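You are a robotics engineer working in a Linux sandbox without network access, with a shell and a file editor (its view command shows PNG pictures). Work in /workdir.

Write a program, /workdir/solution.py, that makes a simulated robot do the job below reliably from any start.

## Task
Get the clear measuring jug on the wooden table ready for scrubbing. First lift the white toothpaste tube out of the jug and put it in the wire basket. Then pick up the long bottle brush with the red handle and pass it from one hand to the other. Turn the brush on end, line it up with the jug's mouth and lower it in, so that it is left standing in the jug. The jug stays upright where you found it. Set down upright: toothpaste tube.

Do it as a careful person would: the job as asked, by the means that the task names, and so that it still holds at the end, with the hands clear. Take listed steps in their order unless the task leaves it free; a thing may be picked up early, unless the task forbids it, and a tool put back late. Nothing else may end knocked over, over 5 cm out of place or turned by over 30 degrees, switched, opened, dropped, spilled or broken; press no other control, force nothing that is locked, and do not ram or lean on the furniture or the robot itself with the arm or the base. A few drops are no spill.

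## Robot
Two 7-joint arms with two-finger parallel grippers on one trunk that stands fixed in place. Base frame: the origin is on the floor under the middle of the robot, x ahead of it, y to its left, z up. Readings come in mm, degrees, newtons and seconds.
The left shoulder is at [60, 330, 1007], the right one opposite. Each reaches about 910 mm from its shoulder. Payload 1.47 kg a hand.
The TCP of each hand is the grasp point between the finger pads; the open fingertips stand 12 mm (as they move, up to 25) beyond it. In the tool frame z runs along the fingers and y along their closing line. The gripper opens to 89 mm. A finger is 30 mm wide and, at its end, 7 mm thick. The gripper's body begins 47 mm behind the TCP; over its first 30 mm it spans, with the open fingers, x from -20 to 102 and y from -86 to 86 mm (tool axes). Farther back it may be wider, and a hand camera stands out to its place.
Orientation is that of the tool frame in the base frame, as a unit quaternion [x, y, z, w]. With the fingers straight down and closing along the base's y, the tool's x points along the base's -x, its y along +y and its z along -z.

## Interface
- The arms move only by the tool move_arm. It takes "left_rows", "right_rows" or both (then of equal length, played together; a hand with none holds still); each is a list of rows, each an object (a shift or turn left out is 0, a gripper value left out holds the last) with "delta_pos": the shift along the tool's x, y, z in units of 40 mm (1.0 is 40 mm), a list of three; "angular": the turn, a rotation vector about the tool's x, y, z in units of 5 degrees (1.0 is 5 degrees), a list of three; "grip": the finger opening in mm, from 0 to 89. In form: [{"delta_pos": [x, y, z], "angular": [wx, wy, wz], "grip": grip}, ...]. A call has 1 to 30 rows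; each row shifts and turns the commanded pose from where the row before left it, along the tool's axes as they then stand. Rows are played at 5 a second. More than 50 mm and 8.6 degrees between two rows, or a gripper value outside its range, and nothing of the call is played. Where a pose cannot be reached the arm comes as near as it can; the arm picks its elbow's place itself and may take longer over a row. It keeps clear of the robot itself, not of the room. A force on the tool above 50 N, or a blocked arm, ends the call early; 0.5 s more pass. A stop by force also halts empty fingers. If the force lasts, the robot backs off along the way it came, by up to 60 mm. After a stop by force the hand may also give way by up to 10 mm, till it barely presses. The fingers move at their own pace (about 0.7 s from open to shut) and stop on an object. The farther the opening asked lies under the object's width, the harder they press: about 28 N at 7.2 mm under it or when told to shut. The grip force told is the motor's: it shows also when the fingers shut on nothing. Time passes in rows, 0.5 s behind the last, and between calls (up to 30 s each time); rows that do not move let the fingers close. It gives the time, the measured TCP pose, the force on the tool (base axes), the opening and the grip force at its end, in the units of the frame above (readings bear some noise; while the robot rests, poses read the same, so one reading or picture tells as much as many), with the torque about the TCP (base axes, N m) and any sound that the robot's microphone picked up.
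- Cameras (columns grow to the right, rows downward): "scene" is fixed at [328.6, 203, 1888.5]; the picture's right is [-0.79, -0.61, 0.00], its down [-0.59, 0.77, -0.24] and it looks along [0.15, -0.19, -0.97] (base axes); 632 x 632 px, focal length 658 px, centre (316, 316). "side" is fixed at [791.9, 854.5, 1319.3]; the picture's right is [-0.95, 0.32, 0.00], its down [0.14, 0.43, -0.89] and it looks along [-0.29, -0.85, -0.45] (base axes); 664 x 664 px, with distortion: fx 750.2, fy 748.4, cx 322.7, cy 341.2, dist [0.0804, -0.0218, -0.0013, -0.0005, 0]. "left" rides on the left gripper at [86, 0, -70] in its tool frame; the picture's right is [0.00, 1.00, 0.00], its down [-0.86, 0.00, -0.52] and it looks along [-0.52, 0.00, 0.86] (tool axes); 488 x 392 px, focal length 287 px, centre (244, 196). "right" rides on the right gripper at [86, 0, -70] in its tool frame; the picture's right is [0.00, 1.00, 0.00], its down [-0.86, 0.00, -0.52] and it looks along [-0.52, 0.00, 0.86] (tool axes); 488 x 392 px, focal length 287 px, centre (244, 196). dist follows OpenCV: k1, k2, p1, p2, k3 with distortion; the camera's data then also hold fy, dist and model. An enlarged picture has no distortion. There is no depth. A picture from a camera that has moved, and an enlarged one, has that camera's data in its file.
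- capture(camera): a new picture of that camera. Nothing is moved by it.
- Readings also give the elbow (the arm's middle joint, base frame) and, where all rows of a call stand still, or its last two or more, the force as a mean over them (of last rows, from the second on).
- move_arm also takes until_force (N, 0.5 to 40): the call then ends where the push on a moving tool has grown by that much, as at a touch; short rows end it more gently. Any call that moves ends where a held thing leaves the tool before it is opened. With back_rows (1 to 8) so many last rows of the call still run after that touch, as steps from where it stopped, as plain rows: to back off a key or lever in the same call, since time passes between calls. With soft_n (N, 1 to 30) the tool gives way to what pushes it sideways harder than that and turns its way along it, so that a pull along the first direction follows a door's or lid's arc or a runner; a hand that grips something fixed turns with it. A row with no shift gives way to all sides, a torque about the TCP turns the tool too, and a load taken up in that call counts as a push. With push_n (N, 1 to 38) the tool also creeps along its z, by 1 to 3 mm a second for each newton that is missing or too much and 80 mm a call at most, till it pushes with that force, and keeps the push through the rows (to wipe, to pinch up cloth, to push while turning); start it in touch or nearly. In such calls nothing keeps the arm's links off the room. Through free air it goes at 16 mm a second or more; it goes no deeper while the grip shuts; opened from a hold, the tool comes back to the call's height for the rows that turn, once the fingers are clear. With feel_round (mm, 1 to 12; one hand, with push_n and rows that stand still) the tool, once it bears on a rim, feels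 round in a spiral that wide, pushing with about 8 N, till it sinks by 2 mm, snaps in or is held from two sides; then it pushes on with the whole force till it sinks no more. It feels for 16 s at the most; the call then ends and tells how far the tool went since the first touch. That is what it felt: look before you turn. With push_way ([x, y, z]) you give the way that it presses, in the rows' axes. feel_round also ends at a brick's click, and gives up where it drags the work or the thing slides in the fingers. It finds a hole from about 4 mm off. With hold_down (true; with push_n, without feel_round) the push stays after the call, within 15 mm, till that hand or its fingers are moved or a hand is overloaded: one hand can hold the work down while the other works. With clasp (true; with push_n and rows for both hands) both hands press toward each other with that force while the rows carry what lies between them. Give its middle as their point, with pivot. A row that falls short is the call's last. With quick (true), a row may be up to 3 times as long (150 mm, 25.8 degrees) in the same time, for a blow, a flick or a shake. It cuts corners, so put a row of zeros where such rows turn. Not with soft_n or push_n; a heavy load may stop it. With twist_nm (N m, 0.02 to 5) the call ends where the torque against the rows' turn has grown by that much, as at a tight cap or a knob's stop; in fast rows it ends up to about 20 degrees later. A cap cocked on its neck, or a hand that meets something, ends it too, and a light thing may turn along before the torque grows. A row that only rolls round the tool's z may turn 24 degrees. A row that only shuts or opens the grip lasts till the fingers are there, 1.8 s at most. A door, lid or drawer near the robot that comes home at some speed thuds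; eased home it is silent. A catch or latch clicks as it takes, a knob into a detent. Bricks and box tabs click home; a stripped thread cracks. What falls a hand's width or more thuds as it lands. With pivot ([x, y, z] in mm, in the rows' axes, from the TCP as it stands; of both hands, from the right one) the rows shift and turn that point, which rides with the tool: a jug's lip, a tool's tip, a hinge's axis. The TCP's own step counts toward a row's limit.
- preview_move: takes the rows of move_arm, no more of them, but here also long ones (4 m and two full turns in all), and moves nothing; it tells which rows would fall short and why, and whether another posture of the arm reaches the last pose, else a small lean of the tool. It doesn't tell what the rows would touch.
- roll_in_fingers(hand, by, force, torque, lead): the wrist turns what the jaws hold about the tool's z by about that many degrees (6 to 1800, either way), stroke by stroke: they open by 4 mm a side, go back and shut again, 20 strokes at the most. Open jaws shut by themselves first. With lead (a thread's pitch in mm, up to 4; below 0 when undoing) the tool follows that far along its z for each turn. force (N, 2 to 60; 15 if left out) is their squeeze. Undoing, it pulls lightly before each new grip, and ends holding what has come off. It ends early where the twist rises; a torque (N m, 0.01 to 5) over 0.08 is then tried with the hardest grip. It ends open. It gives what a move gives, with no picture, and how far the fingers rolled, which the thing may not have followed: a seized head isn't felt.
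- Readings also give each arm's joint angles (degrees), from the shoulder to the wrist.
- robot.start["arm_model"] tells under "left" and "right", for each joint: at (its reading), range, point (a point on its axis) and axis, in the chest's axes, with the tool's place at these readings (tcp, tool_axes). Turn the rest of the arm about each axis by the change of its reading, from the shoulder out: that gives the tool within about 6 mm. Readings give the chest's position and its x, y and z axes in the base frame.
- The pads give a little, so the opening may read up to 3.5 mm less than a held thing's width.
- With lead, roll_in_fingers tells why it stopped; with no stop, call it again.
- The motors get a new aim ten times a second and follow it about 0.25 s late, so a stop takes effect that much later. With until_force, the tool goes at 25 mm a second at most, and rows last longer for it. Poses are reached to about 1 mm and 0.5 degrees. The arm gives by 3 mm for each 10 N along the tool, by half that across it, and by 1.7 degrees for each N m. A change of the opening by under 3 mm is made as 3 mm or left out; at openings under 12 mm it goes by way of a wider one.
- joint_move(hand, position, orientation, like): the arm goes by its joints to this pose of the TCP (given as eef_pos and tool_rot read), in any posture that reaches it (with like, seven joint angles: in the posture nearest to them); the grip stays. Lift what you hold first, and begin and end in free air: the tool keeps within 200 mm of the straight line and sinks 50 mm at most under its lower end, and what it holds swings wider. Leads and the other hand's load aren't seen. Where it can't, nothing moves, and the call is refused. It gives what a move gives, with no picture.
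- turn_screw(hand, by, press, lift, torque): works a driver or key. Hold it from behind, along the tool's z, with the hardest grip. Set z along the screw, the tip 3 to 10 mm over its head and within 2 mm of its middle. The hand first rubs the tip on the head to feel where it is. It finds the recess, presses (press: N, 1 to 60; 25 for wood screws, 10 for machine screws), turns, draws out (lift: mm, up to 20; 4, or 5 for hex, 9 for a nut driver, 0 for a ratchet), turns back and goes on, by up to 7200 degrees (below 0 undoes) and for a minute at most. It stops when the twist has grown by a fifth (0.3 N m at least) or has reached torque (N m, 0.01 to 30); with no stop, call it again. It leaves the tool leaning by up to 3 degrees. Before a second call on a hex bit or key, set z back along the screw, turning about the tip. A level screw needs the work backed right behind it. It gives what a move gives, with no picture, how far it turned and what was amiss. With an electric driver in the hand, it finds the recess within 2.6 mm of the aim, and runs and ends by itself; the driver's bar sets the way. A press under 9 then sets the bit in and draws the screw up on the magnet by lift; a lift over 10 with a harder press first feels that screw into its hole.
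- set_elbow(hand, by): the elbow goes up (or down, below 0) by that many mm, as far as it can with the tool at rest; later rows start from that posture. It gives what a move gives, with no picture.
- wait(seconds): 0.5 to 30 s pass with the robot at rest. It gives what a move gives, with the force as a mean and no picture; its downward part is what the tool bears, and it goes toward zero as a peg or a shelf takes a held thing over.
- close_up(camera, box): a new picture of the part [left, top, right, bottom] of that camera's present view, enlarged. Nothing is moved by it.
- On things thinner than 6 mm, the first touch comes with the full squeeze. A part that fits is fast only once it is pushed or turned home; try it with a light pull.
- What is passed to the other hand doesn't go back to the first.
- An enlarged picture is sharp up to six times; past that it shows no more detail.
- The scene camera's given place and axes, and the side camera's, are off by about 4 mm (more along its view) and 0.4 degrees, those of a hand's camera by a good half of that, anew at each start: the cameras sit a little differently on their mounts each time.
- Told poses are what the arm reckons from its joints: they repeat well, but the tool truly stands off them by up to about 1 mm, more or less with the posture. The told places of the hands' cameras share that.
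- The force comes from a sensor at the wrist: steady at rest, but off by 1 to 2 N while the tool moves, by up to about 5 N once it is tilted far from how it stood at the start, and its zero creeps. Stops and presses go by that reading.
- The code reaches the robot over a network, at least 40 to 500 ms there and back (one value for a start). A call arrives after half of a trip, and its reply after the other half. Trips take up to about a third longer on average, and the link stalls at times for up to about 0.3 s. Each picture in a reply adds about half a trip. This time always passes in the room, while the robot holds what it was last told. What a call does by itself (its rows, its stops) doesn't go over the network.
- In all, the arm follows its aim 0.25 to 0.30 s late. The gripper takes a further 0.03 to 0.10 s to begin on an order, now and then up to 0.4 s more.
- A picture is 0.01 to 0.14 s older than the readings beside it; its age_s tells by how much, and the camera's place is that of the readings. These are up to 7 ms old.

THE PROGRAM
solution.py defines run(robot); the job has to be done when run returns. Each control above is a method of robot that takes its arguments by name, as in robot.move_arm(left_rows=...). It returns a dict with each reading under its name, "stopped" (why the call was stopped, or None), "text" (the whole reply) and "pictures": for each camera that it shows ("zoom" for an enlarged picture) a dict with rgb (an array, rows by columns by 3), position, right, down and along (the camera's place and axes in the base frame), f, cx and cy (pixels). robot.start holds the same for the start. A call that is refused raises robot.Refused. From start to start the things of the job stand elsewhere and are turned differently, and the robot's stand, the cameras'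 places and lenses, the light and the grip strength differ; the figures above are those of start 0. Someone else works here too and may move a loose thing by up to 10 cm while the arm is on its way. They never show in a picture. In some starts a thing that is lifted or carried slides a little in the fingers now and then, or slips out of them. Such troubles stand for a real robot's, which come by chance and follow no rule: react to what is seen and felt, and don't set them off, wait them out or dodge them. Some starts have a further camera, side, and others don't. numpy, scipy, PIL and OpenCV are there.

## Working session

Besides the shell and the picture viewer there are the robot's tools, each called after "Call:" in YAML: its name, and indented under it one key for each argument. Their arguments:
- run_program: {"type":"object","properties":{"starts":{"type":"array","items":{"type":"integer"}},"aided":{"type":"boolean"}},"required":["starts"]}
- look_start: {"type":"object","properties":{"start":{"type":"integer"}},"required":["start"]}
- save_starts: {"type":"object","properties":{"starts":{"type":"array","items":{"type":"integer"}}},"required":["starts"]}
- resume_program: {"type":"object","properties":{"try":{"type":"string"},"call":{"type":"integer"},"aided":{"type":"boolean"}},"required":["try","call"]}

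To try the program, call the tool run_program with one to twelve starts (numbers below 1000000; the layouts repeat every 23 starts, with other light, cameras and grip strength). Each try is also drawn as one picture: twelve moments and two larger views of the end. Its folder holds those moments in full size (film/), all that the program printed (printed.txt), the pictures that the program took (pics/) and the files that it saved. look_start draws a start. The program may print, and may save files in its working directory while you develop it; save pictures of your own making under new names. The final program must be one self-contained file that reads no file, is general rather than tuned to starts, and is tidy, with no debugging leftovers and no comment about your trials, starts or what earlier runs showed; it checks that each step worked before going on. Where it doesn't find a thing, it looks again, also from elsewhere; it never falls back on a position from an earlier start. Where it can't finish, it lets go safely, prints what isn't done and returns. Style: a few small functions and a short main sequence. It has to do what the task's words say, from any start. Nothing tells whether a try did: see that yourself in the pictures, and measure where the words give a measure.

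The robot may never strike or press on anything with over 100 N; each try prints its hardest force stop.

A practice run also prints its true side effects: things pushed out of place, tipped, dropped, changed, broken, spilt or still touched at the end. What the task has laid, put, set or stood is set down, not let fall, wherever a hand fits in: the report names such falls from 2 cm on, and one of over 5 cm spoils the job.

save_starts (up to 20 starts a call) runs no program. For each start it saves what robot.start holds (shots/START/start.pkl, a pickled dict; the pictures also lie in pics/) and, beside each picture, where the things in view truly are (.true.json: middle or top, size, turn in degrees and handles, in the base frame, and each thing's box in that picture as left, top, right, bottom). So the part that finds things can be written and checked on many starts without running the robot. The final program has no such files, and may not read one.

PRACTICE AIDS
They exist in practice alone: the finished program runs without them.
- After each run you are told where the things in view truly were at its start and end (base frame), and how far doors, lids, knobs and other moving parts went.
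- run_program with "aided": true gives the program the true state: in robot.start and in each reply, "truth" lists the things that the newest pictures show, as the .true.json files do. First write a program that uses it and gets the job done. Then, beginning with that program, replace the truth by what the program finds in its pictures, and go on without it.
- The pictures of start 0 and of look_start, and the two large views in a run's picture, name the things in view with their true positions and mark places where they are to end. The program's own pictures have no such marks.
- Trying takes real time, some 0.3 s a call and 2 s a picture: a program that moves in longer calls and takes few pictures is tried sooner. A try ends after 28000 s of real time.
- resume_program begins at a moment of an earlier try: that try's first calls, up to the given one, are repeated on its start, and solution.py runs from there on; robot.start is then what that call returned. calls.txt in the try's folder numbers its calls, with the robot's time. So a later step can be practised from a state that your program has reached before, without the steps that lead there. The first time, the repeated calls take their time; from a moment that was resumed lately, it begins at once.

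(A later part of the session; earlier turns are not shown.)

```bash
cd /workdir && cat solution.py | sed -n 1,470p
```

```text
"""Stand the toothpaste tube in the basket, then pass the brush over and stand it in the jug.

Lengths are in mm and angles in degrees, in the robot's base frame unless a name or note says otherwise.
"""
from collections import namedtuple
from contextlib import suppress
from itertools import product

import cv2
import numpy as np
from scipy.optimize import least_squares
from scipy.spatial.distance import cdist
from scipy.spatial.transform import Rotation

UP, LEVEL = np.array([0.0, 0.0, 1.0]), np.eye(3)
TABLE = 750.0
FLOOR, RIM = TABLE + 4, TABLE + 150  # of the jug and the basket

Pose = namedtuple("Pose", "p R")


class Trouble(Exception):
    """A step did not work."""


# ---------------------------------------------------------------- geometry

def unit(v):
    return v / np.linalg.norm(v, axis=-1, keepdims=True)


def heading(yaw):
    return np.array([np.cos(np.radians(yaw)), np.sin(np.radians(yaw)), 0.0])


def at(p, z):
    return np.array([p[0], p[1], z], float)


def gap(a, b):
    """Distance seen from above."""
    return np.hypot(*(a - b)[:2])


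def frame(z, x):
    """Axes with z as given and x as near to the given x as it can be."""
    z = unit(z)
    x = unit(x - (x @ z) * z)
    return np.column_stack([x, np.cross(z, x), z])


def aim(yaw, pitch):
    """Tool axes pointing along yaw and pitch degrees below level; the camera is on top up to a pitch of 90."""
    ahead, c, s = heading(yaw), np.cos(np.radians(pitch)), np.sin(np.radians(pitch))
    return frame(c * ahead - s * UP, s * ahead + c * UP)


def turn(A, B):
    """Angle between two sets of axes."""
    return np.degrees(np.arccos(np.clip((np.sum(A * B) - 1) / 2, -1, 1)))


def tilt(pose):
    return np.degrees(np.arccos(np.clip(pose.R[2, 2], -1, 1)))


def along(pose, distance):
    """The point that far along a pose's z axis."""
    return pose.p + distance * pose.R[:, 2]


def backed(pose, distance):
    return Pose(along(pose, -distance), pose.R)


def relative(base, pose):
    return Pose(base.R.T @ (pose.p - base.p), base.R.T @ pose.R)


def absolute(base, pose):
    return Pose(base.p + base.R @ pose.p, base.R @ pose.R)


# ---------------------------------------------------------------- arms

# held: the thing's pose in the tool frame; least: the opening under which it is gone;
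# origin: the tool poses above and at the place it was lifted from, if it was lifted.
Load = namedtuple("Load", "shape held least origin")

PARKED = {"left": Pose(np.array([430.0, 470.0, 1200.0]), aim(-20, 50)),
          "right": Pose(np.array([560.0, -200.0, 1150.0]), aim(15, 45))}


class Arm:
    def __init__(self, robot, side, readings, yielding=None):
        """yielding: the arm on this one's left, which makes way for it when empty."""
        self.robot, self.side, self.readings, self.yielding, self.load = robot, side, readings, yielding, None
        model, chest = robot.start["arm_model"][side], np.array(robot.start["chest position"])
        self.home, self.limits = np.array(model["at"]), np.array(model["range"])
        self.points, self.axes = np.array(model["point"]) + chest, unit(np.array(model["axis"]))
        self.tool = Pose(np.array(model["tcp"]) + chest, frame(*np.array(model["tool_axes"])[[2, 0]]))
        self.shoulder = self.points[0]

    def read(self, name):
        return np.array(self.readings[f"{self.side}_{name}"], float)

    def pose(self):
        return Pose(self.read("eef_pos"), Rotation.from_quat(self.read("tool_rot")).as_matrix())

    def bearing(self, p):
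        return np.degrees(np.arctan2(p[1] - self.shoulder[1], p[0] - self.shoulder[0]))

    def forward(self, q):
        """Tool pose at joint angles q, and how far the right elbow then stands out toward the wall."""
        R, t, joints = np.eye(3), np.zeros(3), []
        steps = Rotation.from_rotvec(self.axes * np.radians(q - self.home)[:, None]).as_matrix()
        for point, axis, step in zip(self.points, self.axes, steps):
            joints.append((R @ point + t, R @ axis))
            R, t = R @ step, R @ (point - step @ point) + t
        elbow, hinge = joints[3]
        out = (self.shoulder - elbow)[1] + 90 * abs(hinge[1]) + 50 if self.side == "right" else 0.0
        return Pose(R @ self.tool.p + t, R @ self.tool.R), out

    def posture(self, p, R):
        """Joint angles for a pose, with the elbow up and tucked in and no joint flipped; None if it is out of reach."""
        near = self.read("joint angles")
        low, high = self.limits[:, 0] + 8, self.limits[:, 1] - 8
        low[2:], high[[4, 6]] = (-75 if self.side == "right" else -115, 35, -115, -75, -150), (115, 150)

        def misfit(q):
            tool, out = self.forward(q)
            spin = Rotation.from_matrix(tool.R @ R.T).as_rotvec()
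            return np.r_[tool.p - p, 250 * spin, 0.1 * max(0, out - 140), 0.03 * q[2], 0.03 * q[4], 0.01 * (q - near)]

        swing = -np.sign(self.shoulder[1]) * self.bearing(p - 200 * R[:, 2])
        seeds = [near] + [[swing, 0, 0, 100, 0, 50, roll] for roll in (-120, 0, 120)]
        best = min((least_squares(misfit, np.clip(seed, low, high), bounds=(low, high), max_nfev=40, ftol=1e-4)
                    for seed in seeds), key=lambda result: result.cost)
        return best.x if np.linalg.norm(best.fun[:6]) < 2 and self.forward(best.x)[1] < 165 else None

    def call(self, control, **args):
        self.readings.update(getattr(self.robot, control)(**args))
        if self.load and not self.holds():
            raise Trouble(f"the {self.load.shape.name} slipped out of the {self.side} hand")
        if "blocked" in (self.readings["stopped"] or ""):
            raise Trouble(self.readings["stopped"])
        return self.readings["stopped"]

    def swing(self, p, R):
        """Move through free air to a pose, into a good posture for it."""
        if np.linalg.norm(self.pose().p - p) < 5 and turn(self.pose().R, R) < 2:
            return
        q = self.posture(p, R)
        if q is None:
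            raise Trouble(f"the {self.side} hand cannot reach {np.round(p)}")
        other = self.yielding
        if other and not other.load and other.pose().p[1] < max(p[1], p[1] - 200 * R[1, 2]) + 190:
            other.park()
        self.by_joints(p, R, q)

    def by_joints(self, p, R, q, splits=3):
        """Move to a pose in the posture q. A way that is refused is halved, and its last bit gone in a line."""
        try:
            stopped = self.call("joint_move", hand=self.side, position=p.tolist(), like=q.tolist(),
                                orientation=Rotation.from_matrix(R).as_quat().tolist())
        except self.robot.Refused:
            if not splits:
                return self.go(p, R)
            middle = (self.read("joint angles") + q) / 2
            way, heights = self.forward(middle)[0], sorted((p[2], self.pose().p[2]))
            self.by_joints(at(way.p, np.clip(way.p[2], *heights)), way.R, middle, splits - 1)
            return self.by_joints(p, R, q, splits - 1)
        if stopped:
            raise Trouble(stopped)

    def park(self):
        self.swing(*PARKED[self.side])

    def line(self, p, R=None, step=25.0, **guards):
        """Move in a line, step mm to a row; tells why it was stopped, if it was."""
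        start = self.pose()
        spin = np.zeros(3) if R is None else Rotation.from_matrix(start.R.T @ R).as_rotvec()
        n = int(max(np.linalg.norm(p - start.p) / step, np.degrees(np.linalg.norm(spin)) / 6)) + 1
        shift = start.R.T @ (p - start.p) / n
        rows = [{"delta_pos": (Rotation.from_rotvec(-spin * i / n).apply(shift) / 40).tolist(),
                 "angular": (np.degrees(spin) / n / 5).tolist()} for i in range(n)]
        for i in range(0, n, 30):
            stopped = self.call("move_arm", **{f"{self.side}_rows": rows[i:i + 30]}, **guards)
            if stopped:
                return stopped

    def go(self, p, R=None, step=25.0, **guards):
        """A line that has to arrive."""
        stopped = self.line(p, R, step, **guards)
        if np.linalg.norm(self.pose().p - p) > (6 if stopped else 12):
            raise Trouble(stopped or f"the {self.side} hand fell short of {np.round(p)}")

    def grip(self, width):
        if abs(self.read("opening") - width) > 3:
            self.call("move_arm", **{f"{self.side}_rows": [{"grip": float(width)}]})

    def take(self, shape, pose, width, origin=None):
        """Close toward width on a thing, which the flat pads draw into the plane between them."""
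        least, opened = width + 2, self.read("opening")
        self.grip(width)
        if not least < self.read("opening") < opened - 6:
            raise Trouble(f"the {self.side} hand did not get hold of the {shape.name}")
        held, flat = relative(self.pose(), pose), np.array([1, 0, 1])
        self.load = Load(shape, Pose(held.p * flat, frame(held.R[:, 2] * flat, held.R[:, 0])), least, origin)

    def holds(self):
        return self.load is not None and self.read("opening") > self.load.least

    def carried(self):
        return absolute(self.pose(), self.load.held)

    def holding(self, axis, ahead, station, place):
        """Tool pose that points toward ahead and has the load along axis, with its point at station in place."""
        held = self.load.held
        R = frame(axis, ahead) @ frame(held.R[:, 2], UP).T
        return Pose(place - R @ along(held, station), R)

    def weight(self):
        self.call("wait", seconds=0.5)
        return -self.read("ft_force")[2]

    def set_down(self, lowest):
        """Lower the load till something bears it; tells whether that happened above the height lowest."""
        hanging = self.weight()
        for _ in range(4):
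            touched = self.line(at(self.pose().p, lowest), step=4, until_force=2)
            if not touched or self.weight() < hanging - 0.5:
                break
        return bool(touched)

    def withdraw(self, height=RIM + 100):
        """Open the fingers and take them away: straight up from among the things on the table, else backward."""
        self.load, tool, opening = None, self.pose(), self.read("opening")
        self.grip(np.clip(72, opening, opening + 45))
        self.line(at(tool.p, height) if tool.p[2] < RIM + 80 else along(tool, -70), step=15)


# ---------------------------------------------------------------- vision
# A thing is modelled as groups of marks. A mark is a point on the thing that should show more of one colour
# measure than one or two points beside it. A point is (x, y, z) in the thing's own axes, z being up when it
# stands, plus two steps at right angles to z: one across the line of sight and one toward the camera.

Marks = namedtuple("Marks", "measure contrast weight inner outers")
Shape = namedtuple("Shape", "name middle radius needed marks")
Search = namedtuple("Search", "guess span axes")  # span: three shifts along and three turns about axes

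SIDES = np.array([[-1], [1]])
CAMERA_PLAY = 4
RANDOM = np.random.default_rng(0)


def points(x=0, y=0, z=0, across=0, near=0):
    return np.stack(np.broadcast_arrays(x, y, z, across, near, 1.0), -1).reshape(-1, 6).astype(np.float32)


def marks(measure, contrast, weight, place, inner, *outers):
    return Marks(measure, contrast, weight, place(inner), [place(d) for d in outers])


def tube_section(z):
    """Half the tube's thickness and half its width at a height."""
    return np.interp(z, (60, 100, 140, 160), (18, 11, 2, 0.5)), np.interp(z, (55, 120, 160), (18, 25, 27.5))


def tube_shape():
    """Origin under the cap, the blue crimp along y."""
    height, crimp = np.linspace(15, 150, 9), np.linspace(-22, 22, 5)
    thick, wide = tube_section(height)
    edge = lambda d: points(y=SIDES * (wide - thick), z=height, across=SIDES * (thick + d))
    body = lambda d: edge(d) if d else points(y=SIDES * (wide - thick) / 3, z=height, across=SIDES * thick / 3)
    top = lambda d: points(y=crimp, z=162.5 + d)
    ring = lambda z: points(z=z, across=np.linspace(-8, 8, 3), near=17)
    return Shape("toothpaste tube", 90, 110, 0.55, [
        marks("pale", 0.4, 1.5, edge, -2, 2), marks("pale", 0.4, 2.5, body, 0, 8),
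        marks("pale", 0.4, 0.7, top, -12, 12), marks("blue", 0.3, 1.5, top, 0, -9, 9),
        marks("pale", 0.4, 0.7, ring, 4, -5), marks("blue", 0.1, 0.7, ring, 36, 18, 56)])


def jug_shape():
    """Origin in the middle of the foot."""
    turn, height = np.radians(np.arange(0, 360, 12)), np.linspace(20, 130, 6)
    rim = lambda d: points((58.5 + d) * np.cos(turn), (58.5 + d) * np.sin(turn), 144)
    wall = lambda d: points(z=height, across=SIDES * (50 + height / 16 + d))
    return Shape("jug", 90, 110, 0.4, [
        marks("pale", 0.1, 1.5, rim, 0, -4, 4), marks("blue", 0.2, 1, rim, -5, 5),
        marks("blue", 0.2, 0.5, wall, -2, 2), marks("blue", 0.2, 1, wall, -9, 9)])


def basket_shape():
    """Origin in the middle of the foot, the long side along x."""
    long, short = 28.2 * np.arange(-4, 5), 28.2 * np.arange(-2.5, 3)

    def walls(heights, out=0, aside=0):
        z = np.reshape(heights, (-1, 1, 1))
        end, side = np.interp(z, (3, 38, 147), (136.5, 140.5, 147)), np.interp(z, (3, 111, 147), (96, 105, 106))
        return np.vstack([points(long + aside, SIDES * (side + out), z), points(SIDES * (end + out), short + aside, z)])

    rim = lambda d: walls(147, d, 7)
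    hoops = lambda d: walls((3, 38, 75, 111), d, 7)
    ribs = lambda d: walls((20, 92, 130), 0, d)
    floor = lambda d: np.vstack([points(long + d, 57 * SIDES, 3), points(70 * SIDES, short + d, 3)])
    return Shape("basket", 90, 230, 0.25, [
        marks("wire", 0.07, 1.5, rim, 0, -8, 8), marks("wire", 0.07, 1.5, hoops, 0, -6, 6),
        marks("wire", 0.07, 1, ribs, 0, -7, 7), marks("wire", 0.07, 1, floor, 0, -7, 7),
        marks("mesh", 0.03, 1, rim, -22, 22)])


def brush_shape():
    """Origin in the middle of the handle, the bristles below it."""
    grip, ends = np.linspace(-50, 45, 7), np.array([-1, 1])
    handle = lambda d: points(z=grip, across=SIDES * (np.interp(grip, (-56, -30, 0), (7, 10, 11)) + d))
    end = lambda d: points(z=ends * (55.5 + d), across=3 * SIDES)
    stem = lambda d: points(z=np.linspace(-140, -65, 6), across=d)
    head = lambda d: points(z=np.linspace(-260, -160, 8), across=SIDES * (26 + d))
    return Shape("brush", -100, 190, 0.5, [
        marks("red", 0.3, 1, handle, -2, 2), marks("red", 0.3, 2, handle, -7, 8),
        marks("red", 0.3, 0.5, end, -3, 3), marks("red", 0.3, 0.5, end, -14, 14),
        marks("line", 0.2, 1, stem, 0, -7, 7), marks("busy", 0.1, 2, head, -12, 12)])


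TUBE, JUG, BASKET, BRUSH = tube_shape(), jug_shape(), basket_shape(), brush_shape()


def gripped(shape, station):
    """The shape without the marks that fingers hide at that height."""
    groups = [(group, np.abs(group.inner[:, 2] - station) > 28) for group in shape.marks]
    return shape._replace(marks=[group._replace(inner=group.inner[free], outers=[o[free] for o in group.outers])
                                 for group, free in groups if free.any()])


def measures(picture, pixel):
    """Log-colour images, whose differences depend on neither exposure nor colour cast. pixel: px per mm."""
    blur = lambda image, mm: cv2.GaussianBlur(image, (0, 0), max(0.6, mm * pixel))
    r, g, b = cv2.split(np.log(blur(picture["rgb"].astype(np.float32), 0.5) + 10))
    size = 2 * int(5 * pixel) + 3
    wire = cv2.morphologyEx(2 * b - r, cv2.MORPH_TOPHAT, np.ones((size, size), np.uint8))
    detail = np.abs(g - np.log(cv2.medianBlur(picture["rgb"], size)[..., 1] + np.float32(10)))
    return {"pale": b, "blue": b - r, "red": r - g + 0.4 * (b - g),
            "line": blur(detail, 1), "busy": blur(np.minimum(detail, 0.4), 4),
            "wire": blur(wire, 1.5), "mesh": blur(np.minimum(wire, 0.5), 9)}


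def lens(picture):
    """Matrix that takes an offset from the camera to pixel coordinates."""
    K = np.array([[picture["f"], 0, picture["cx"] - 0.5], [0, picture["f"], picture["cy"] - 0.5], [0, 0, 1]])
    return K @ np.array([picture["right"], picture["down"], picture["along"]])


def agreement(shape, picture, images, p, R):
    """How well the picture bears out each of many poses: about 0 for chance, 1 at best."""
    (x, y, z), sight = R.transpose(2, 0, 1), p - picture["position"]
    across = unit(np.cross(z, sight))
    y = np.where(np.sum(y * across, 1, keepdims=True) < 0, -y, y)
    view = (lens(picture) @ np.dstack([x, y, z, across, np.cross(z, across), sight])).astype(np.float32)

    def sample(measure, places):
        u, v, depth = (view[:, i] @ places.T for i in range(3))
        depth = np.maximum(depth, 1)
        return cv2.remap(images[measure], u / depth, v / depth, cv2.INTER_LINEAR, borderValue=np.nan)

    total = 0
    for group in shape.marks:
        excess = sample(group.measure, group.inner) - np.max([sample(group.measure, o) for o in group.outers], 0)
        evidence = np.nan_to_num(np.tanh(excess / group.contrast))
        total += group.weight * np.maximum(evidence, -0.25 if len(group.outers) == 2 else -1).mean(1)
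    return total / sum(group.weight for group in shape.marks)


def fit(shape, pictures, search):
    """The pose within the search that agrees best with the pictures, and that agreement."""
    guess, span, axes = search.guess, np.array(search.span, float), search.axes
    ranges = [max(np.linalg.norm(along(guess, shape.middle) - picture["position"]), 80) for picture in pictures]
    views = [(picture, measures(picture, picture["f"] / far)) for picture, far in zip(pictures, ranges)]
    count = int(np.clip(np.prod(1 + span / (3, 3, 3, 8, 8, 8)), 3000, 400000))
    span = np.r_[span, np.full(3, CAMERA_PLAY * (len(pictures) - 1))]  # two cameras are never quite agreed

    def poses(trials, share=0):
        turns = Rotation.from_euler("xyz", trials[:, 3:6], degrees=True).as_matrix()
        return guess.p + trials[:, :3] @ axes.T + share * trials[:, 6:], axes @ turns @ (axes.T @ guess.R)

    def rate(trials):
        return np.concatenate([
            np.mean([agreement(shape, *view, *poses(part, share)) for view, share in zip(views, (1, -1))], 0)
            for part in np.array_split(trials, len(trials) // 5000 + 1)])

    trials = RANDOM.uniform(-span, span, (count, 9))
    scores = rate(trials)
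    for keep, spread in zip((150, 90, 50, 25, 12, 6, 3, 2, 1), (12, 9, 6, 4, 3, 2, 1.5, 1, 0.5)):
        parents = trials[np.argsort(-scores)[:keep]]
        steps = RANDOM.normal(size=(keep, 6000 // (keep + 8), 9)) * np.minimum(spread, span / 2)
        steps *= RANDOM.uniform(0.1, 1, steps.shape)
        steps[:, 0] = 0
        children = np.clip(parents[:, None] + steps, -span, span)
        rated = rate(children.reshape(-1, 9)).reshape(keep, -1)
        trials, scores = children[np.arange(keep), rated.argmax(1)], rated.max(1)
    p, R = poses(trials)
    return Pose(p[0], R[0]), scores[0]


def enlarged(robot, camera, picture, centre, radius):
    """A close-up of a ball round centre, or the picture as it is where that would gain little."""
    u, v, depth = lens(picture) @ (centre - picture["position"])
    height, width = picture["rgb"].shape[:2]
    half = max(radius * picture["f"] / max(depth, 1), 50)
    if depth < 1 or not (0 < u / depth < width and 0 < v / depth < height) or 2.4 * half > height:
        return picture
    left, top = np.clip(u / depth - half, 0, width - 2 * half), np.clip(v / depth - half, 0, height - 2 * half)
    box = [int(edge) for edge in (left, top, left + 2 * half, top + 2 * half)]
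    return robot.close_up(camera=camera, box=box)["pictures"]["zoom"]


def spot(robot, shape, cameras, searches):
    """The best pose for a thing in new pictures, and its agreement with them. The likeliest search is first."""
    pictures = [robot.capture(camera=camera)["pictures"][camera] for camera in cameras]
    best, leeway = -1, [shape.radius / 6] * 2 + [10] * 4
    for search in searches:
        pose, score = fit(shape, pictures, search) if best < 0.85 else (None, best)
        if score > best + 0.05:
            best, closer = score, Search(pose, np.minimum(search.span, leeway), search.axes)
    middle = along(closer.guess, shape.middle)
    return fit(shape, [enlarged(robot, *view, middle, shape.radius) for view in zip(cameras, pictures)], closer)


# ---------------------------------------------------------------- looking for things

CRIMP, BRUSH_TIP, STEM, HANDLE = 150, -275, -85, 10  # heights along the tube and the brush
CRAMPED = 520  # with the hand nearer to the shoulder than this, the elbow swings out

# How things rest as a rule, and how the tube and the brush may rest after a fall:
# height of the origin, axes, and the leeway in height and about x, y and z.
USUAL = {TUBE.name: (FLOOR, LEVEL, (0, 0, 0, 90)), JUG.name: (TABLE, LEVEL, (0, 0, 0, 0)),
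         BASKET.name: (TABLE, LEVEL, (0, 0, 0, 90)), BRUSH.name: (TABLE + 12, aim(180, 4.5), (0, 0, 0, 180))}
LYING = {TUBE.name: (TABLE + 22, aim(0, 6.5), (0, 0, 0, 180))}
LEANING = {TUBE.name: (FLOOR + 8, LEVEL, (10, 60, 98, 90)), BRUSH.name: (FLOOR + 268, LEVEL, (15, 25, 25, 0))}


def stations(*rows):
    return [Pose(np.array(p, float), aim(yaw, pitch)) for p, yaw, pitch in rows]


VIEWS = {"left": stations(((480, 260, 1200), -5, 48), ((520, 130, 1170), -15, 55), ((620, 420, 1120), -55, 35),
                          ((450, 480, 1170), 0, 50), ((420, 220, 1080), -20, 30)),
         "right": stations(((520, -250, 1250), 5, 62), ((560, 20, 1170), 35, 50), ((480, -20, 1100), 10, 35),
                           ((430, -130, 1100), -30, 40), ((620, -170, 1200), 30, 50))}


def search(resting, near, reach):
    height, R, leeway = resting
    return Search(Pose(at(near, height), R), (*reach, *leeway), LEVEL)


def shifted(pose, twist=60):
    """Where someone may have pushed a thing."""
    return Search(pose, (130, 130, 0, 0, 0, twist), LEVEL)


class Cell:
    """The robot, and where things were last seen."""

    def __init__(self, robot):
        readings = dict(robot.start)
        self.robot, self.seen, self.passed = robot, {}, False
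        self.glimpsed = self.doubted = None  # the newest pose found, however faint; one that a check did not bear out
        self.left = Arm(robot, "left", readings)
        self.right = Arm(robot, "right", readings, self.left)
```

```bash
cd /workdir && cat solution.py | sed -n 471,930p
```

```text
    def spot(self, shape, cameras, *searches):
        """The pose of a thing, or None where it is not clearly seen."""
        self.glimpsed, score = spot(self.robot, shape, cameras, searches)
        if score >= shape.needed:
            self.seen[shape.name] = self.glimpsed
            return self.glimpsed

    def look(self, shape, arm, *searches):
        """Look with a hand's camera, and if that fails with the fixed one."""
        return self.spot(shape, [arm.side], *searches) or self.spot(shape, ["scene"], *searches)

    def find(self, shape, arm):
        """Look from one viewpoint after the other: where the thing was, if it was seen, and on the whole table."""
        areas = [(self.seen[shape.name].p, (130, 130))] if shape.name in self.seen else []
        searches = [search(USUAL[shape.name], *area) for area in areas + [((650, 50), (330, 600))]]
        for view in VIEWS[arm.side]:
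            arm.swing(*view)
            pose = self.look(shape, arm, *searches)
            if pose:
                return pose
        raise Trouble(f"the {shape.name} was not found")

    def watch(self, place):
        """Turn the left camera on a place and on what hangs over it."""
        self.left.grip(89)
        self.left.swing(at(place + 290 * heading(110), RIM + 240), aim(-70, -5))

    def study(self, shape, place):
        """How the tube or the brush stands or leans near a place, as both hand cameras see it."""
        place = np.clip(at(place, TABLE), (470, min(self.seen[BASKET.name].p[1], -380), TABLE), (820, 330, TABLE))
        if shape is BRUSH:
            (distance, pitch), ways = (190, 15), [LEANING]
        else:
            near = gap(place, self.right.shoulder) < CRAMPED + 60
            (distance, pitch), ways = (-50, 70) if near else (100, 45), [USUAL, LYING, LEANING]
        yaw = self.right.bearing(place)
        self.right.swing(at(place - distance * heading(yaw), RIM + 200), aim(yaw, pitch))
        self.right.grip(72)
        self.watch(place)
        return self.spot(shape._replace(needed=shape.needed + 0.1), ["left", "right"],
                         *[search(way[shape.name], place, (170, 170)) for way in ways])

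    def measure(self, arm):
        """See with the other hand's camera how the load sits in the fingers of arm."""
        tool, load = arm.pose(), arm.load
        visible = gripped(load.shape, -load.held.p @ load.held.R[:, 2])
        pose = self.spot(visible, ["left" if arm is self.right else "right"],
                         Search(arm.carried(), (35, 0, 45, 0, 25, 0), tool.R))
        if pose:
            arm.load = load._replace(held=relative(tool, pose))
        return pose

    def outside(self, places):
        """How far each place lies outside the jug's wall and outside the basket's, seen from above."""
        jug, basket = self.seen[JUG.name], self.seen[BASKET.name]
        return np.array([np.hypot(*(places - jug.p).T[:2]) - 58,
                         np.max(np.abs((places - basket.p) @ basket.R)[:, :2] - (146, 106), 1)])

    def clearance(self, places):
        """Distance of each place from the walls of the jug and the basket, and from the room's wall behind that."""
        beside, above = np.abs(self.outside(places)).min(0), np.maximum(places[:, 2] - RIM, 0)
        return np.minimum(np.hypot(beside, above), places[:, 1] - min(self.seen[BASKET.name].p[1] - 160, -480))


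# ---------------------------------------------------------------- picking up

# A way to hold a thing: the height on it, the fingers' slant toward its foot (over 90 with the camera on that
# side), their opening, and a cost.
Hold = namedtuple("Hold", "station slant opening cost")
Option = namedtuple("Option", "cost start pose opening")  # the hand comes in a line from start to pose


def hand(pose, opening):
    """The hand as balls, their centres and radii: the two fingertips first, the wrist last."""
    y = opening / 2
    side = [(0, y + 4, 18, 4), (11, y + 4, 18, 4), (-11, y + 4, 18, 4), (11, y + 4, -5, 4), (-11, y + 4, -5, 4),
            (0, y + 12, -22, 15), (0, y + 29, -50, 18), (0, 32, -60, 23), (0, 22, -95, 35)]
    balls = np.array([np.multiply(ball, (1, sign, 1, 1)) for ball in side for sign in (1, -1)] + [
        (0, 0, -150, 48), (0, 0, -210, 56), (88, 0, -78, 21), (70, 0, -97, 15), (50, 0, -110, 15), (-48, 0, -100, 22)])
    wrist = pose.p + frame(pose.R[:, 2], -UP - 0.01) @ (76, 0, -247)
    return np.vstack([pose.p + balls[:, :3] @ pose.R.T, wrist]), np.r_[balls[:, 3], 68]


def room_for(cell, pose, way, opening):
    """How clear of all walls the hand stays as it comes to a pose from that way; no wall may get between its tips."""
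    centres, radii = hand(pose, opening)
    astride = centres[0, 2] < RIM and np.any(np.prod(cell.outside(centres[:2]), 1) < 0)
    if astride or np.min(centres[:, 2] - radii) < TABLE:
        return -np.inf
    return min(np.min(cell.clearance(centres + back * unit(way)) - radii) for back in (0, 40, 80, 120))


def choose(cell, arm, options):
    """The reachable option that is best by its cost, the turn to it and the room for the hand."""
    rated = []
    for option in options:
        room = room_for(cell, option.pose, option.start.p - option.pose.p, option.opening)
        if room > -3:
            rated.append((option.cost + 0.08 * turn(arm.pose().R, option.pose.R) + 50 * np.exp(-room / 15), option))
    for _, option in sorted(rated, key=lambda pair: pair[0])[:120]:
        if arm.posture(*option.start) is not None and arm.posture(*option.pose) is not None:
            return option
    raise Trouble(f"the {arm.side} hand finds no room to take or put the thing as it is")


def putting(arm, cost, pose):
    """The option to lower the load from above the jug's height; the elbow has most room with the hand well out."""
    above = Pose(at(pose.p, max(pose.p[2] + 188, RIM + 100)), pose.R)
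    return Option(cost + 0.3 * max(0, CRAMPED - gap(pose.p, arm.shoulder)), above, pose, 72)


def stand_off(grip):
    """How far back from a grip the hand is clear of everything on the table."""
    return np.clip((RIM + 70 - grip.p[2]) / -grip.R[2, 2], 115, 270)


def grips(thing, holds, flatness):
    """Options all round a thing, with the fingertips clear of the table; if it is flat, best by its edges."""
    for hold, roll in product(holds, range(0, 360, 15)):
        p, R = along(thing, hold.station), thing.R @ aim(roll, hold.slant)
        flat, (c, s, _) = flatness(hold.station), np.abs(heading(roll))
        opening = hold.opening - flat * (1 - c)
        extent = np.abs(R[2]) * (15, opening / 2 + 5, 24)
        if R[2, 2] < -0.1 and p[2] > TABLE + 8 + extent[1]:
            grip = backed(Pose(p, R), max(0, FLOOR + 1 + extent.sum() - p[2]) / -R[2, 2])
            cost = hold.cost + 30 * np.hypot(*R[:2, 2]) + flat * s * (1 + 2 * c)
            yield Option(cost, backed(grip, stand_off(grip)), grip, opening)


def close_in(cell, arm, shape, holds, flatness):
    """Bring the open fingers round a thing, checking on the way that it is still there; gives its pose and the
    grip's cost. Glare can hide a thing from one side, so a check is overruled by a new search that finds it there."""
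    thing = cell.seen[shape.name]
    confirmed = cell.doubted is not None and gap(cell.doubted.p, thing.p) < 15
    cost, _, grip, opening = choose(cell, arm, grips(thing, holds, flatness))
    own, cell.doubted = relative(thing, grip), None
    for move, back, twist in ((arm.swing, stand_off(grip), 60), (arm.go, 50, 0)):
        move(*backed(grip, back))
        arm.grip(opening)
        seen, score = spot(cell.robot, shape, [arm.side], [shifted(thing, twist)])
        if score > 0.4 and gap(absolute(seen, own).p, grip.p) < 15 and turn(seen.R, thing.R) < 12:
            thing, grip = seen, absolute(seen, own)
        elif not confirmed:
            arm.go(*backed(grip, stand_off(grip)))
            cell.doubted = thing
            raise Trouble(f"the {shape.name} was not seen where it had been")
    arm.go(*grip, step=5, until_force=5)
    return thing, cost


def lift(arm, shape, thing, width, height):
    """Take hold and rise straight up to a height, turning about the vertical where the reach demands it."""
    tool = arm.pose()
    poses = (Pose(at(tool.p, height), frame(UP, heading(yaw)) @ tool.R) for yaw in (0, 15, -15, 30, -30, 45, -45))
    above = next((pose for pose in poses if arm.posture(*pose) is not None), backed(tool, stand_off(tool)))
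    arm.take(shape, thing, width, (above, tool))
    arm.go(*above, step=20)


def spine(shape, pose):
    """Points from end to end of the tube or the brush."""
    return along(pose, shape.middle + shape.radius * np.linspace(-0.85, 0.85, 9)[:, None])


def room_on_table(cell, shape, thing):
    """Free space round a thing put down there, and round the hand that is to pick it up again."""
    places = spine(shape, thing)
    room = min(cell.outside(places).min(), places[:, 0].min() - cell.seen[JUG.name].p[0] + 300)
    if shape is TUBE:
        room = min(room, cdist(places[:, :2], spine(BRUSH, cell.seen[BRUSH.name])[:, :2]).min() - 15)
    if tilt(thing) > 45 and room > 30:
        p, back = along(thing, 70 if shape is TUBE else STEM) + 10 * UP, UP + 0.5 * thing.R[:, 2]
        room = min(room, 25 + room_for(cell, Pose(p, frame(-back, thing.R[:, 2])), back, 58))
    return room


def table_places(cell, arm):
    """Options for putting the load on the open table: the tube upright or with its cap away, the brush across."""
    shape = arm.load.shape
    sides = range(120, 241, 20) if shape is TUBE else (-110, -90, -70, -50)
    for place in product(range(480, 661, 30), range(-340, 261, 30)):
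        yaw, far = arm.bearing(place), max(0, gap(at(place, 0), arm.shoulder) - 600)
        ways = [(0, UP, heading(yaw), 0, at(place, TABLE))] if shape is TUBE else []
        ways += [(150 + 20 * lean, heading(yaw + side), lean * heading(yaw) - UP, shape.middle, at(place, TABLE + 30))
                 for side, lean in product(sides, (0, 0.4, 0.8))]
        for cost, *way in ways:
            pose = arm.holding(*way)
            room = room_on_table(cell, shape, absolute(pose, arm.load.held))
            if room > 30:
                yield putting(arm, cost + 200 * np.exp(-room / 40) + 0.2 * far, pose)


def let_go(cell, arm):
    """Set down whatever the arm holds, where it came from or on the open table, and take the arm out of the way."""
    with suppress(Trouble):
        if arm.holds():
            lowest = spine(arm.load.shape, arm.carried())[:, 2].min()
            arm.line(arm.pose().p + max(0, RIM + 30 - lowest) * UP)
            above, rest = arm.load.origin or choose(cell, arm, table_places(cell, arm))[1:3]
            arm.swing(*above)
            arm.go(rest.p + 50 * UP, rest.R)
    with suppress(Trouble):
        if arm.holds():
            arm.set_down(TABLE + 12)
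    if arm.load:
        cell.seen[arm.load.shape.name] = arm.carried()
    with suppress(Trouble):
        arm.withdraw()
        arm.park()


# ---------------------------------------------------------------- the tube

# A fallen tube is best held so that it can be stood on the table, else in any way that gets it to an open place.
UPRIGHT_TUBE = [Hold(CRIMP, 35, 72, 0)]
FALLEN_TUBE = [Hold(station, slant, 72 if station > 80 else 58, cost) for heights, slants, cost in (
    ((150,), (35, 55, 80), 0), ((130,), (45, 65, 110, 135), 5),
    ((45,), (28,), 10), ((70,), (22,), 10), ((90,), (14,), 20), ((70, 95), (140,), 25),
    ((25, 45, 70, 95), (-20, -5, 12, 160, 175, 195), 100)) for station, slant in product(heights, slants)]


def find_tube(cell):
    """Study the place where the tube was last, then other parts of the table, and what is half seen from there."""
    last = cell.seen.get(TUBE.name, cell.seen[JUG.name])
    parts = RANDOM.uniform(-50, 50, (5, 2)) + [(560, -30), (700, 100), (680, -150), (580, -330), (600, 260)]
    for place in (last.p, cell.seen[BASKET.name].p, *parts):
        with suppress(Trouble):
            tube = cell.study(TUBE, place) or cell.study(TUBE, along(cell.glimpsed, TUBE.middle))
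            if tube:
                return tube
    raise Trouble("the toothpaste tube was not found")


def lift_tube(cell, holds):
    arm = cell.right
    tube, _ = close_in(cell, arm, TUBE, holds, lambda station: -1.5 * np.subtract(*tube_section(station)))
    edgewise = holds is UPRIGHT_TUBE and abs(arm.pose().R[:, 1] @ tube.R[:, 1]) > 0.9
    lift(arm, TUBE, tube, 49 if edgewise else 0, RIM + 42 + np.linalg.norm(arm.pose().p - tube.p))


def fetch_tube(cell):
    """Lift the standing tube by its crimp; one that has fallen is first stood up on the open table."""
    arm = cell.right
    for _ in range(4):
        tube = find_tube(cell)
        if tilt(tube) < 8:
            break
        lift_tube(cell, FALLEN_TUBE)
        arm.load = arm.load._replace(origin=None)
        let_go(cell, arm)
    else:
        raise Trouble("the fallen tube could not be stood up")
    cell.seen[TUBE.name] = Pose(at(tube.p, FLOOR), frame(UP, tube.R[:, 0]))
    lift_tube(cell, UPRIGHT_TUBE)
    if cell.measure(arm) and np.linalg.norm(arm.load.held.p) > CRIMP + 25:
        raise Trouble("the tube has slid down in the fingers")


def basket_places(arm, basket):
    """Options for standing the tube near the basket's middle."""
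    for x, y, swerve in product(range(-60, 61, 15), range(-45, 46, 15), range(-30, 31, 15)):
        place = at(basket.p + basket.R @ (x, y, 0), FLOOR)
        pose = arm.holding(UP, heading(arm.bearing(place) + swerve), 0, place)
        yield putting(arm, 0.3 * gap(place, basket.p) + abs(swerve), pose)


def set_tube_in_basket(cell):
    arm = cell.right
    for _ in range(4):
        aimed = cell.seen[BASKET.name]
        arm.swing(*choose(cell, arm, basket_places(arm, aimed)).start)
        cell.watch(aimed.p)
        basket = cell.spot(BASKET, ["left", "right"], Search(aimed, (6, 6, 0, 0, 0, 2), LEVEL), shifted(aimed))
        cell.measure(arm)
        if basket and gap(basket.p, aimed.p) < 20 and tilt(arm.carried()) < 5:
            break
    else:
        raise Trouble("the tube could not be lined up over the basket")
    bottom = arm.pose().p[2] - along(arm.carried(), 0)[2] + FLOOR
    if not arm.set_down(bottom - 25) or arm.pose().p[2] > bottom + 20:
        raise Trouble("the tube did not come to rest on the basket's floor")
    cell.seen[TUBE.name] = arm.carried()
    arm.withdraw()


def move_tube(cell):
    cell.find(JUG, cell.left)
    cell.find(BRUSH, cell.left)
    cell.left.park()
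    cell.find(BASKET, cell.right)
    fetch_tube(cell)
    set_tube_in_basket(cell)
    tube = find_tube(cell)
    if tilt(tube) > 10 or np.any(np.abs(relative(cell.seen[BASKET.name], tube).p[:2]) > (130, 90)):
        raise Trouble("the tube is not standing upright in the basket")


# ---------------------------------------------------------------- the brush

BRUSH_HOLDS = {"left": [Hold(STEM, slant, 34, 0) for slant in (0, -17, 180, 197)],
               "right": [Hold(HANDLE, 15, 45, 0), Hold(HANDLE, 30, 45, 0), Hold(STEM, 25, 22, 15)]}
MAKESHIFT = [Hold(station, slant, 45 if station == HANDLE else 30, 200)
             for station, slant in product((STEM, HANDLE), (-45, -25, 0, 45, 135, 160, 180, 205, 225))]
LOW, HIGH = TABLE + 105, RIM + 90  # heights for carrying the brush: just over the table, and over everything on it
TURNING = np.array([680.0, 0.0, 1222.0])


def lift_brush(cell, arm, rise):
    """Lift the brush; one that lies so that only a makeshift grip fits is to be laid in an open place first."""
    brush, cost = close_in(cell, arm, BRUSH, BRUSH_HOLDS[arm.side] + MAKESHIFT, lambda station: 0)
    lift(arm, BRUSH, brush, 0, arm.pose().p[2] + rise)
    arm.load = arm.load._replace(origin=None)
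    if cost >= MAKESHIFT[0].cost:
        raise Trouble("the brush has to be laid down and taken anew")


def raised(pose):
    return Pose(at(pose.p, HIGH), pose.R)


def receiving(brush):
    """Pose of the right hand round the handle of a level brush."""
    axis = brush.R[:, 2]
    return Pose(along(brush, HANDLE), frame(np.cross(UP, axis) - 0.3 * axis - 0.48 * UP, axis))


def meeting(cell):
    """Where the left hand offers the brush: low over the table, well in from its edge and in the right hand's reach."""
    left, right, jug = cell.left, cell.right, cell.seen[JUG.name].p
    for x, y, yaw in product((-165, -195, -135), (170, 205, 240, 280), (-70, -55, -85)):
        offer = left.holding(heading(yaw), 0.7 * heading(yaw - 90) - UP, STEM, at(jug + (x, y, 0), LOW))
        grip = receiving(absolute(offer, left.load.held))
        poses = (left, backed(offer, 15)), (right, backed(grip, -40)), (right, raised(grip))  # with reach to spare
        if room_for(cell, grip, -grip.R[:, 2], 55) > 30 and all(arm.posture(*pose) is not None for arm, pose in poses):
            return offer
    raise Trouble("the hands find no place to meet")


def free_way(cell, arm, route):
    """Whether the brush stays clear of the table, of all walls and of the things at the back along a route."""
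    stops = [arm.read("joint angles")] + [arm.posture(*pose) for pose in route]
    if any(q is None for q in stops):
        return False
    tools = [arm.forward(q)[0] for q in np.vstack(np.linspace(stops[:-1], stops[1:], 25))]
    places = np.vstack([spine(BRUSH, absolute(tool, arm.load.held)) for tool in tools])
    beyond = places[:, 0].max() - cell.seen[JUG.name].p[0]
    return cell.clearance(places).min() > 42 and places[:, 2].min() > TABLE + 50 and beyond < 170


def carry_brush(cell, arm, goal):
    """Take the brush to a pose: low, directly or turning it well away from the jug, and only otherwise over the jug."""
    tool, aside = arm.pose(), at(cell.seen[JUG.name].p + (-140, 290, 0), LOW)
    turned = arm.holding(absolute(goal, arm.load.held).R[:, 2], -UP, STEM, aside)
    low = [goal], [turned, goal], [Pose(aside, tool.R), turned, goal]
    for pose in next((route for route in low if free_way(cell, arm, route)), [raised(tool), raised(goal), goal]):
        arm.swing(*pose)


def pass_brush(cell):
    left, right = cell.left, cell.right
    carry_brush(cell, left, meeting(cell))
    right.grip(55)
    right.swing(*backed(receiving(left.carried()), 110))
    brush = cell.measure(left)
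    if not brush:
        raise Trouble("the brush was not seen in the left hand")
    grip = receiving(brush)
    right.go(*backed(grip, 50))
    right.go(*backed(grip, 2), step=12)
    right.take(BRUSH, brush, 0)
    cell.passed = True
    left.withdraw(LOW + 75)


def fetch_brush(cell):
    """Get the brush into the right hand: by way of the left, or directly once it has been passed."""
    left, right = cell.left, cell.right
    right.park()
    jug = cell.find(JUG, left)
    if cell.passed:
        standing = cell.study(BRUSH, jug.p)
        left.park()
        if not standing:
            cell.find(BRUSH, right)
        lift_brush(cell, right, 210)
    else:
        cell.find(BRUSH, left)
        lift_brush(cell, left, 75)
        pass_brush(cell)
        left.park()
        right.go(*raised(right.pose()))


def turn_on_end(arm):
    """Raise the level brush high above the table and roll it bristles down."""
    yaw = arm.bearing(TURNING)
    if tilt(arm.carried()) > 40:
        arm.swing(TURNING, frame(heading(yaw), heading(yaw - 90)))
        arm.swing(TURNING, frame(heading(yaw), UP))


def in_jug(cell, brush, within):
    return brush and max(gap(along(brush, s), cell.seen[JUG.name].p) for s in (-150, BRUSH_TIP)) < within


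def lower_brush(cell):
    """Line the brush up with the jug's mouth and lower it to the floor; tells whether it got there."""
    arm, jug = cell.right, cell.seen[JUG.name]
    arm.go(*arm.holding(UP, heading(arm.bearing(jug.p)), BRUSH_TIP, at(jug.p, RIM + 30)), step=20)
    cell.watch(jug.p)
    if not (cell.look(JUG, cell.left, shifted(jug)) and in_jug(cell, cell.measure(arm), 8)):
        return False
    bottom = arm.pose().p[2] - along(arm.carried(), BRUSH_TIP)[2] + FLOOR
    return arm.set_down(bottom - 20) and arm.pose().p[2] < bottom + 40


def move_brush(cell):
    fetch_brush(cell)
    turn_on_end(cell.right)
    if not any(lower_brush(cell) for _ in range(6)):
        raise Trouble("the brush could not be lowered into the jug")
    cell.right.withdraw()
    if not any(in_jug(cell, cell.study(BRUSH, cell.seen[JUG.name].p), 55) for _ in range(2)):
        raise Trouble("the brush was not seen standing in the jug")


# ---------------------------------------------------------------- the job

def attempt(cell, step, tries=20):
    for _ in range(tries):
        try:
            step(cell)
            return True
        except (Trouble, cell.robot.Refused) as trouble:
            print(f"{step.__name__}: {trouble}")
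            for arm in sorted((cell.right, cell.left), key=Arm.holds):
                let_go(cell, arm)
    return False


def run(robot):
    cell = Cell(robot)
    if not attempt(cell, move_tube):
        print("Not done: the tube is not standing in the basket, and the brush is not in the jug.")
    elif not attempt(cell, move_brush):
        print("Not done: the brush is not standing in the jug.")
    else:
        print("Done.")
```

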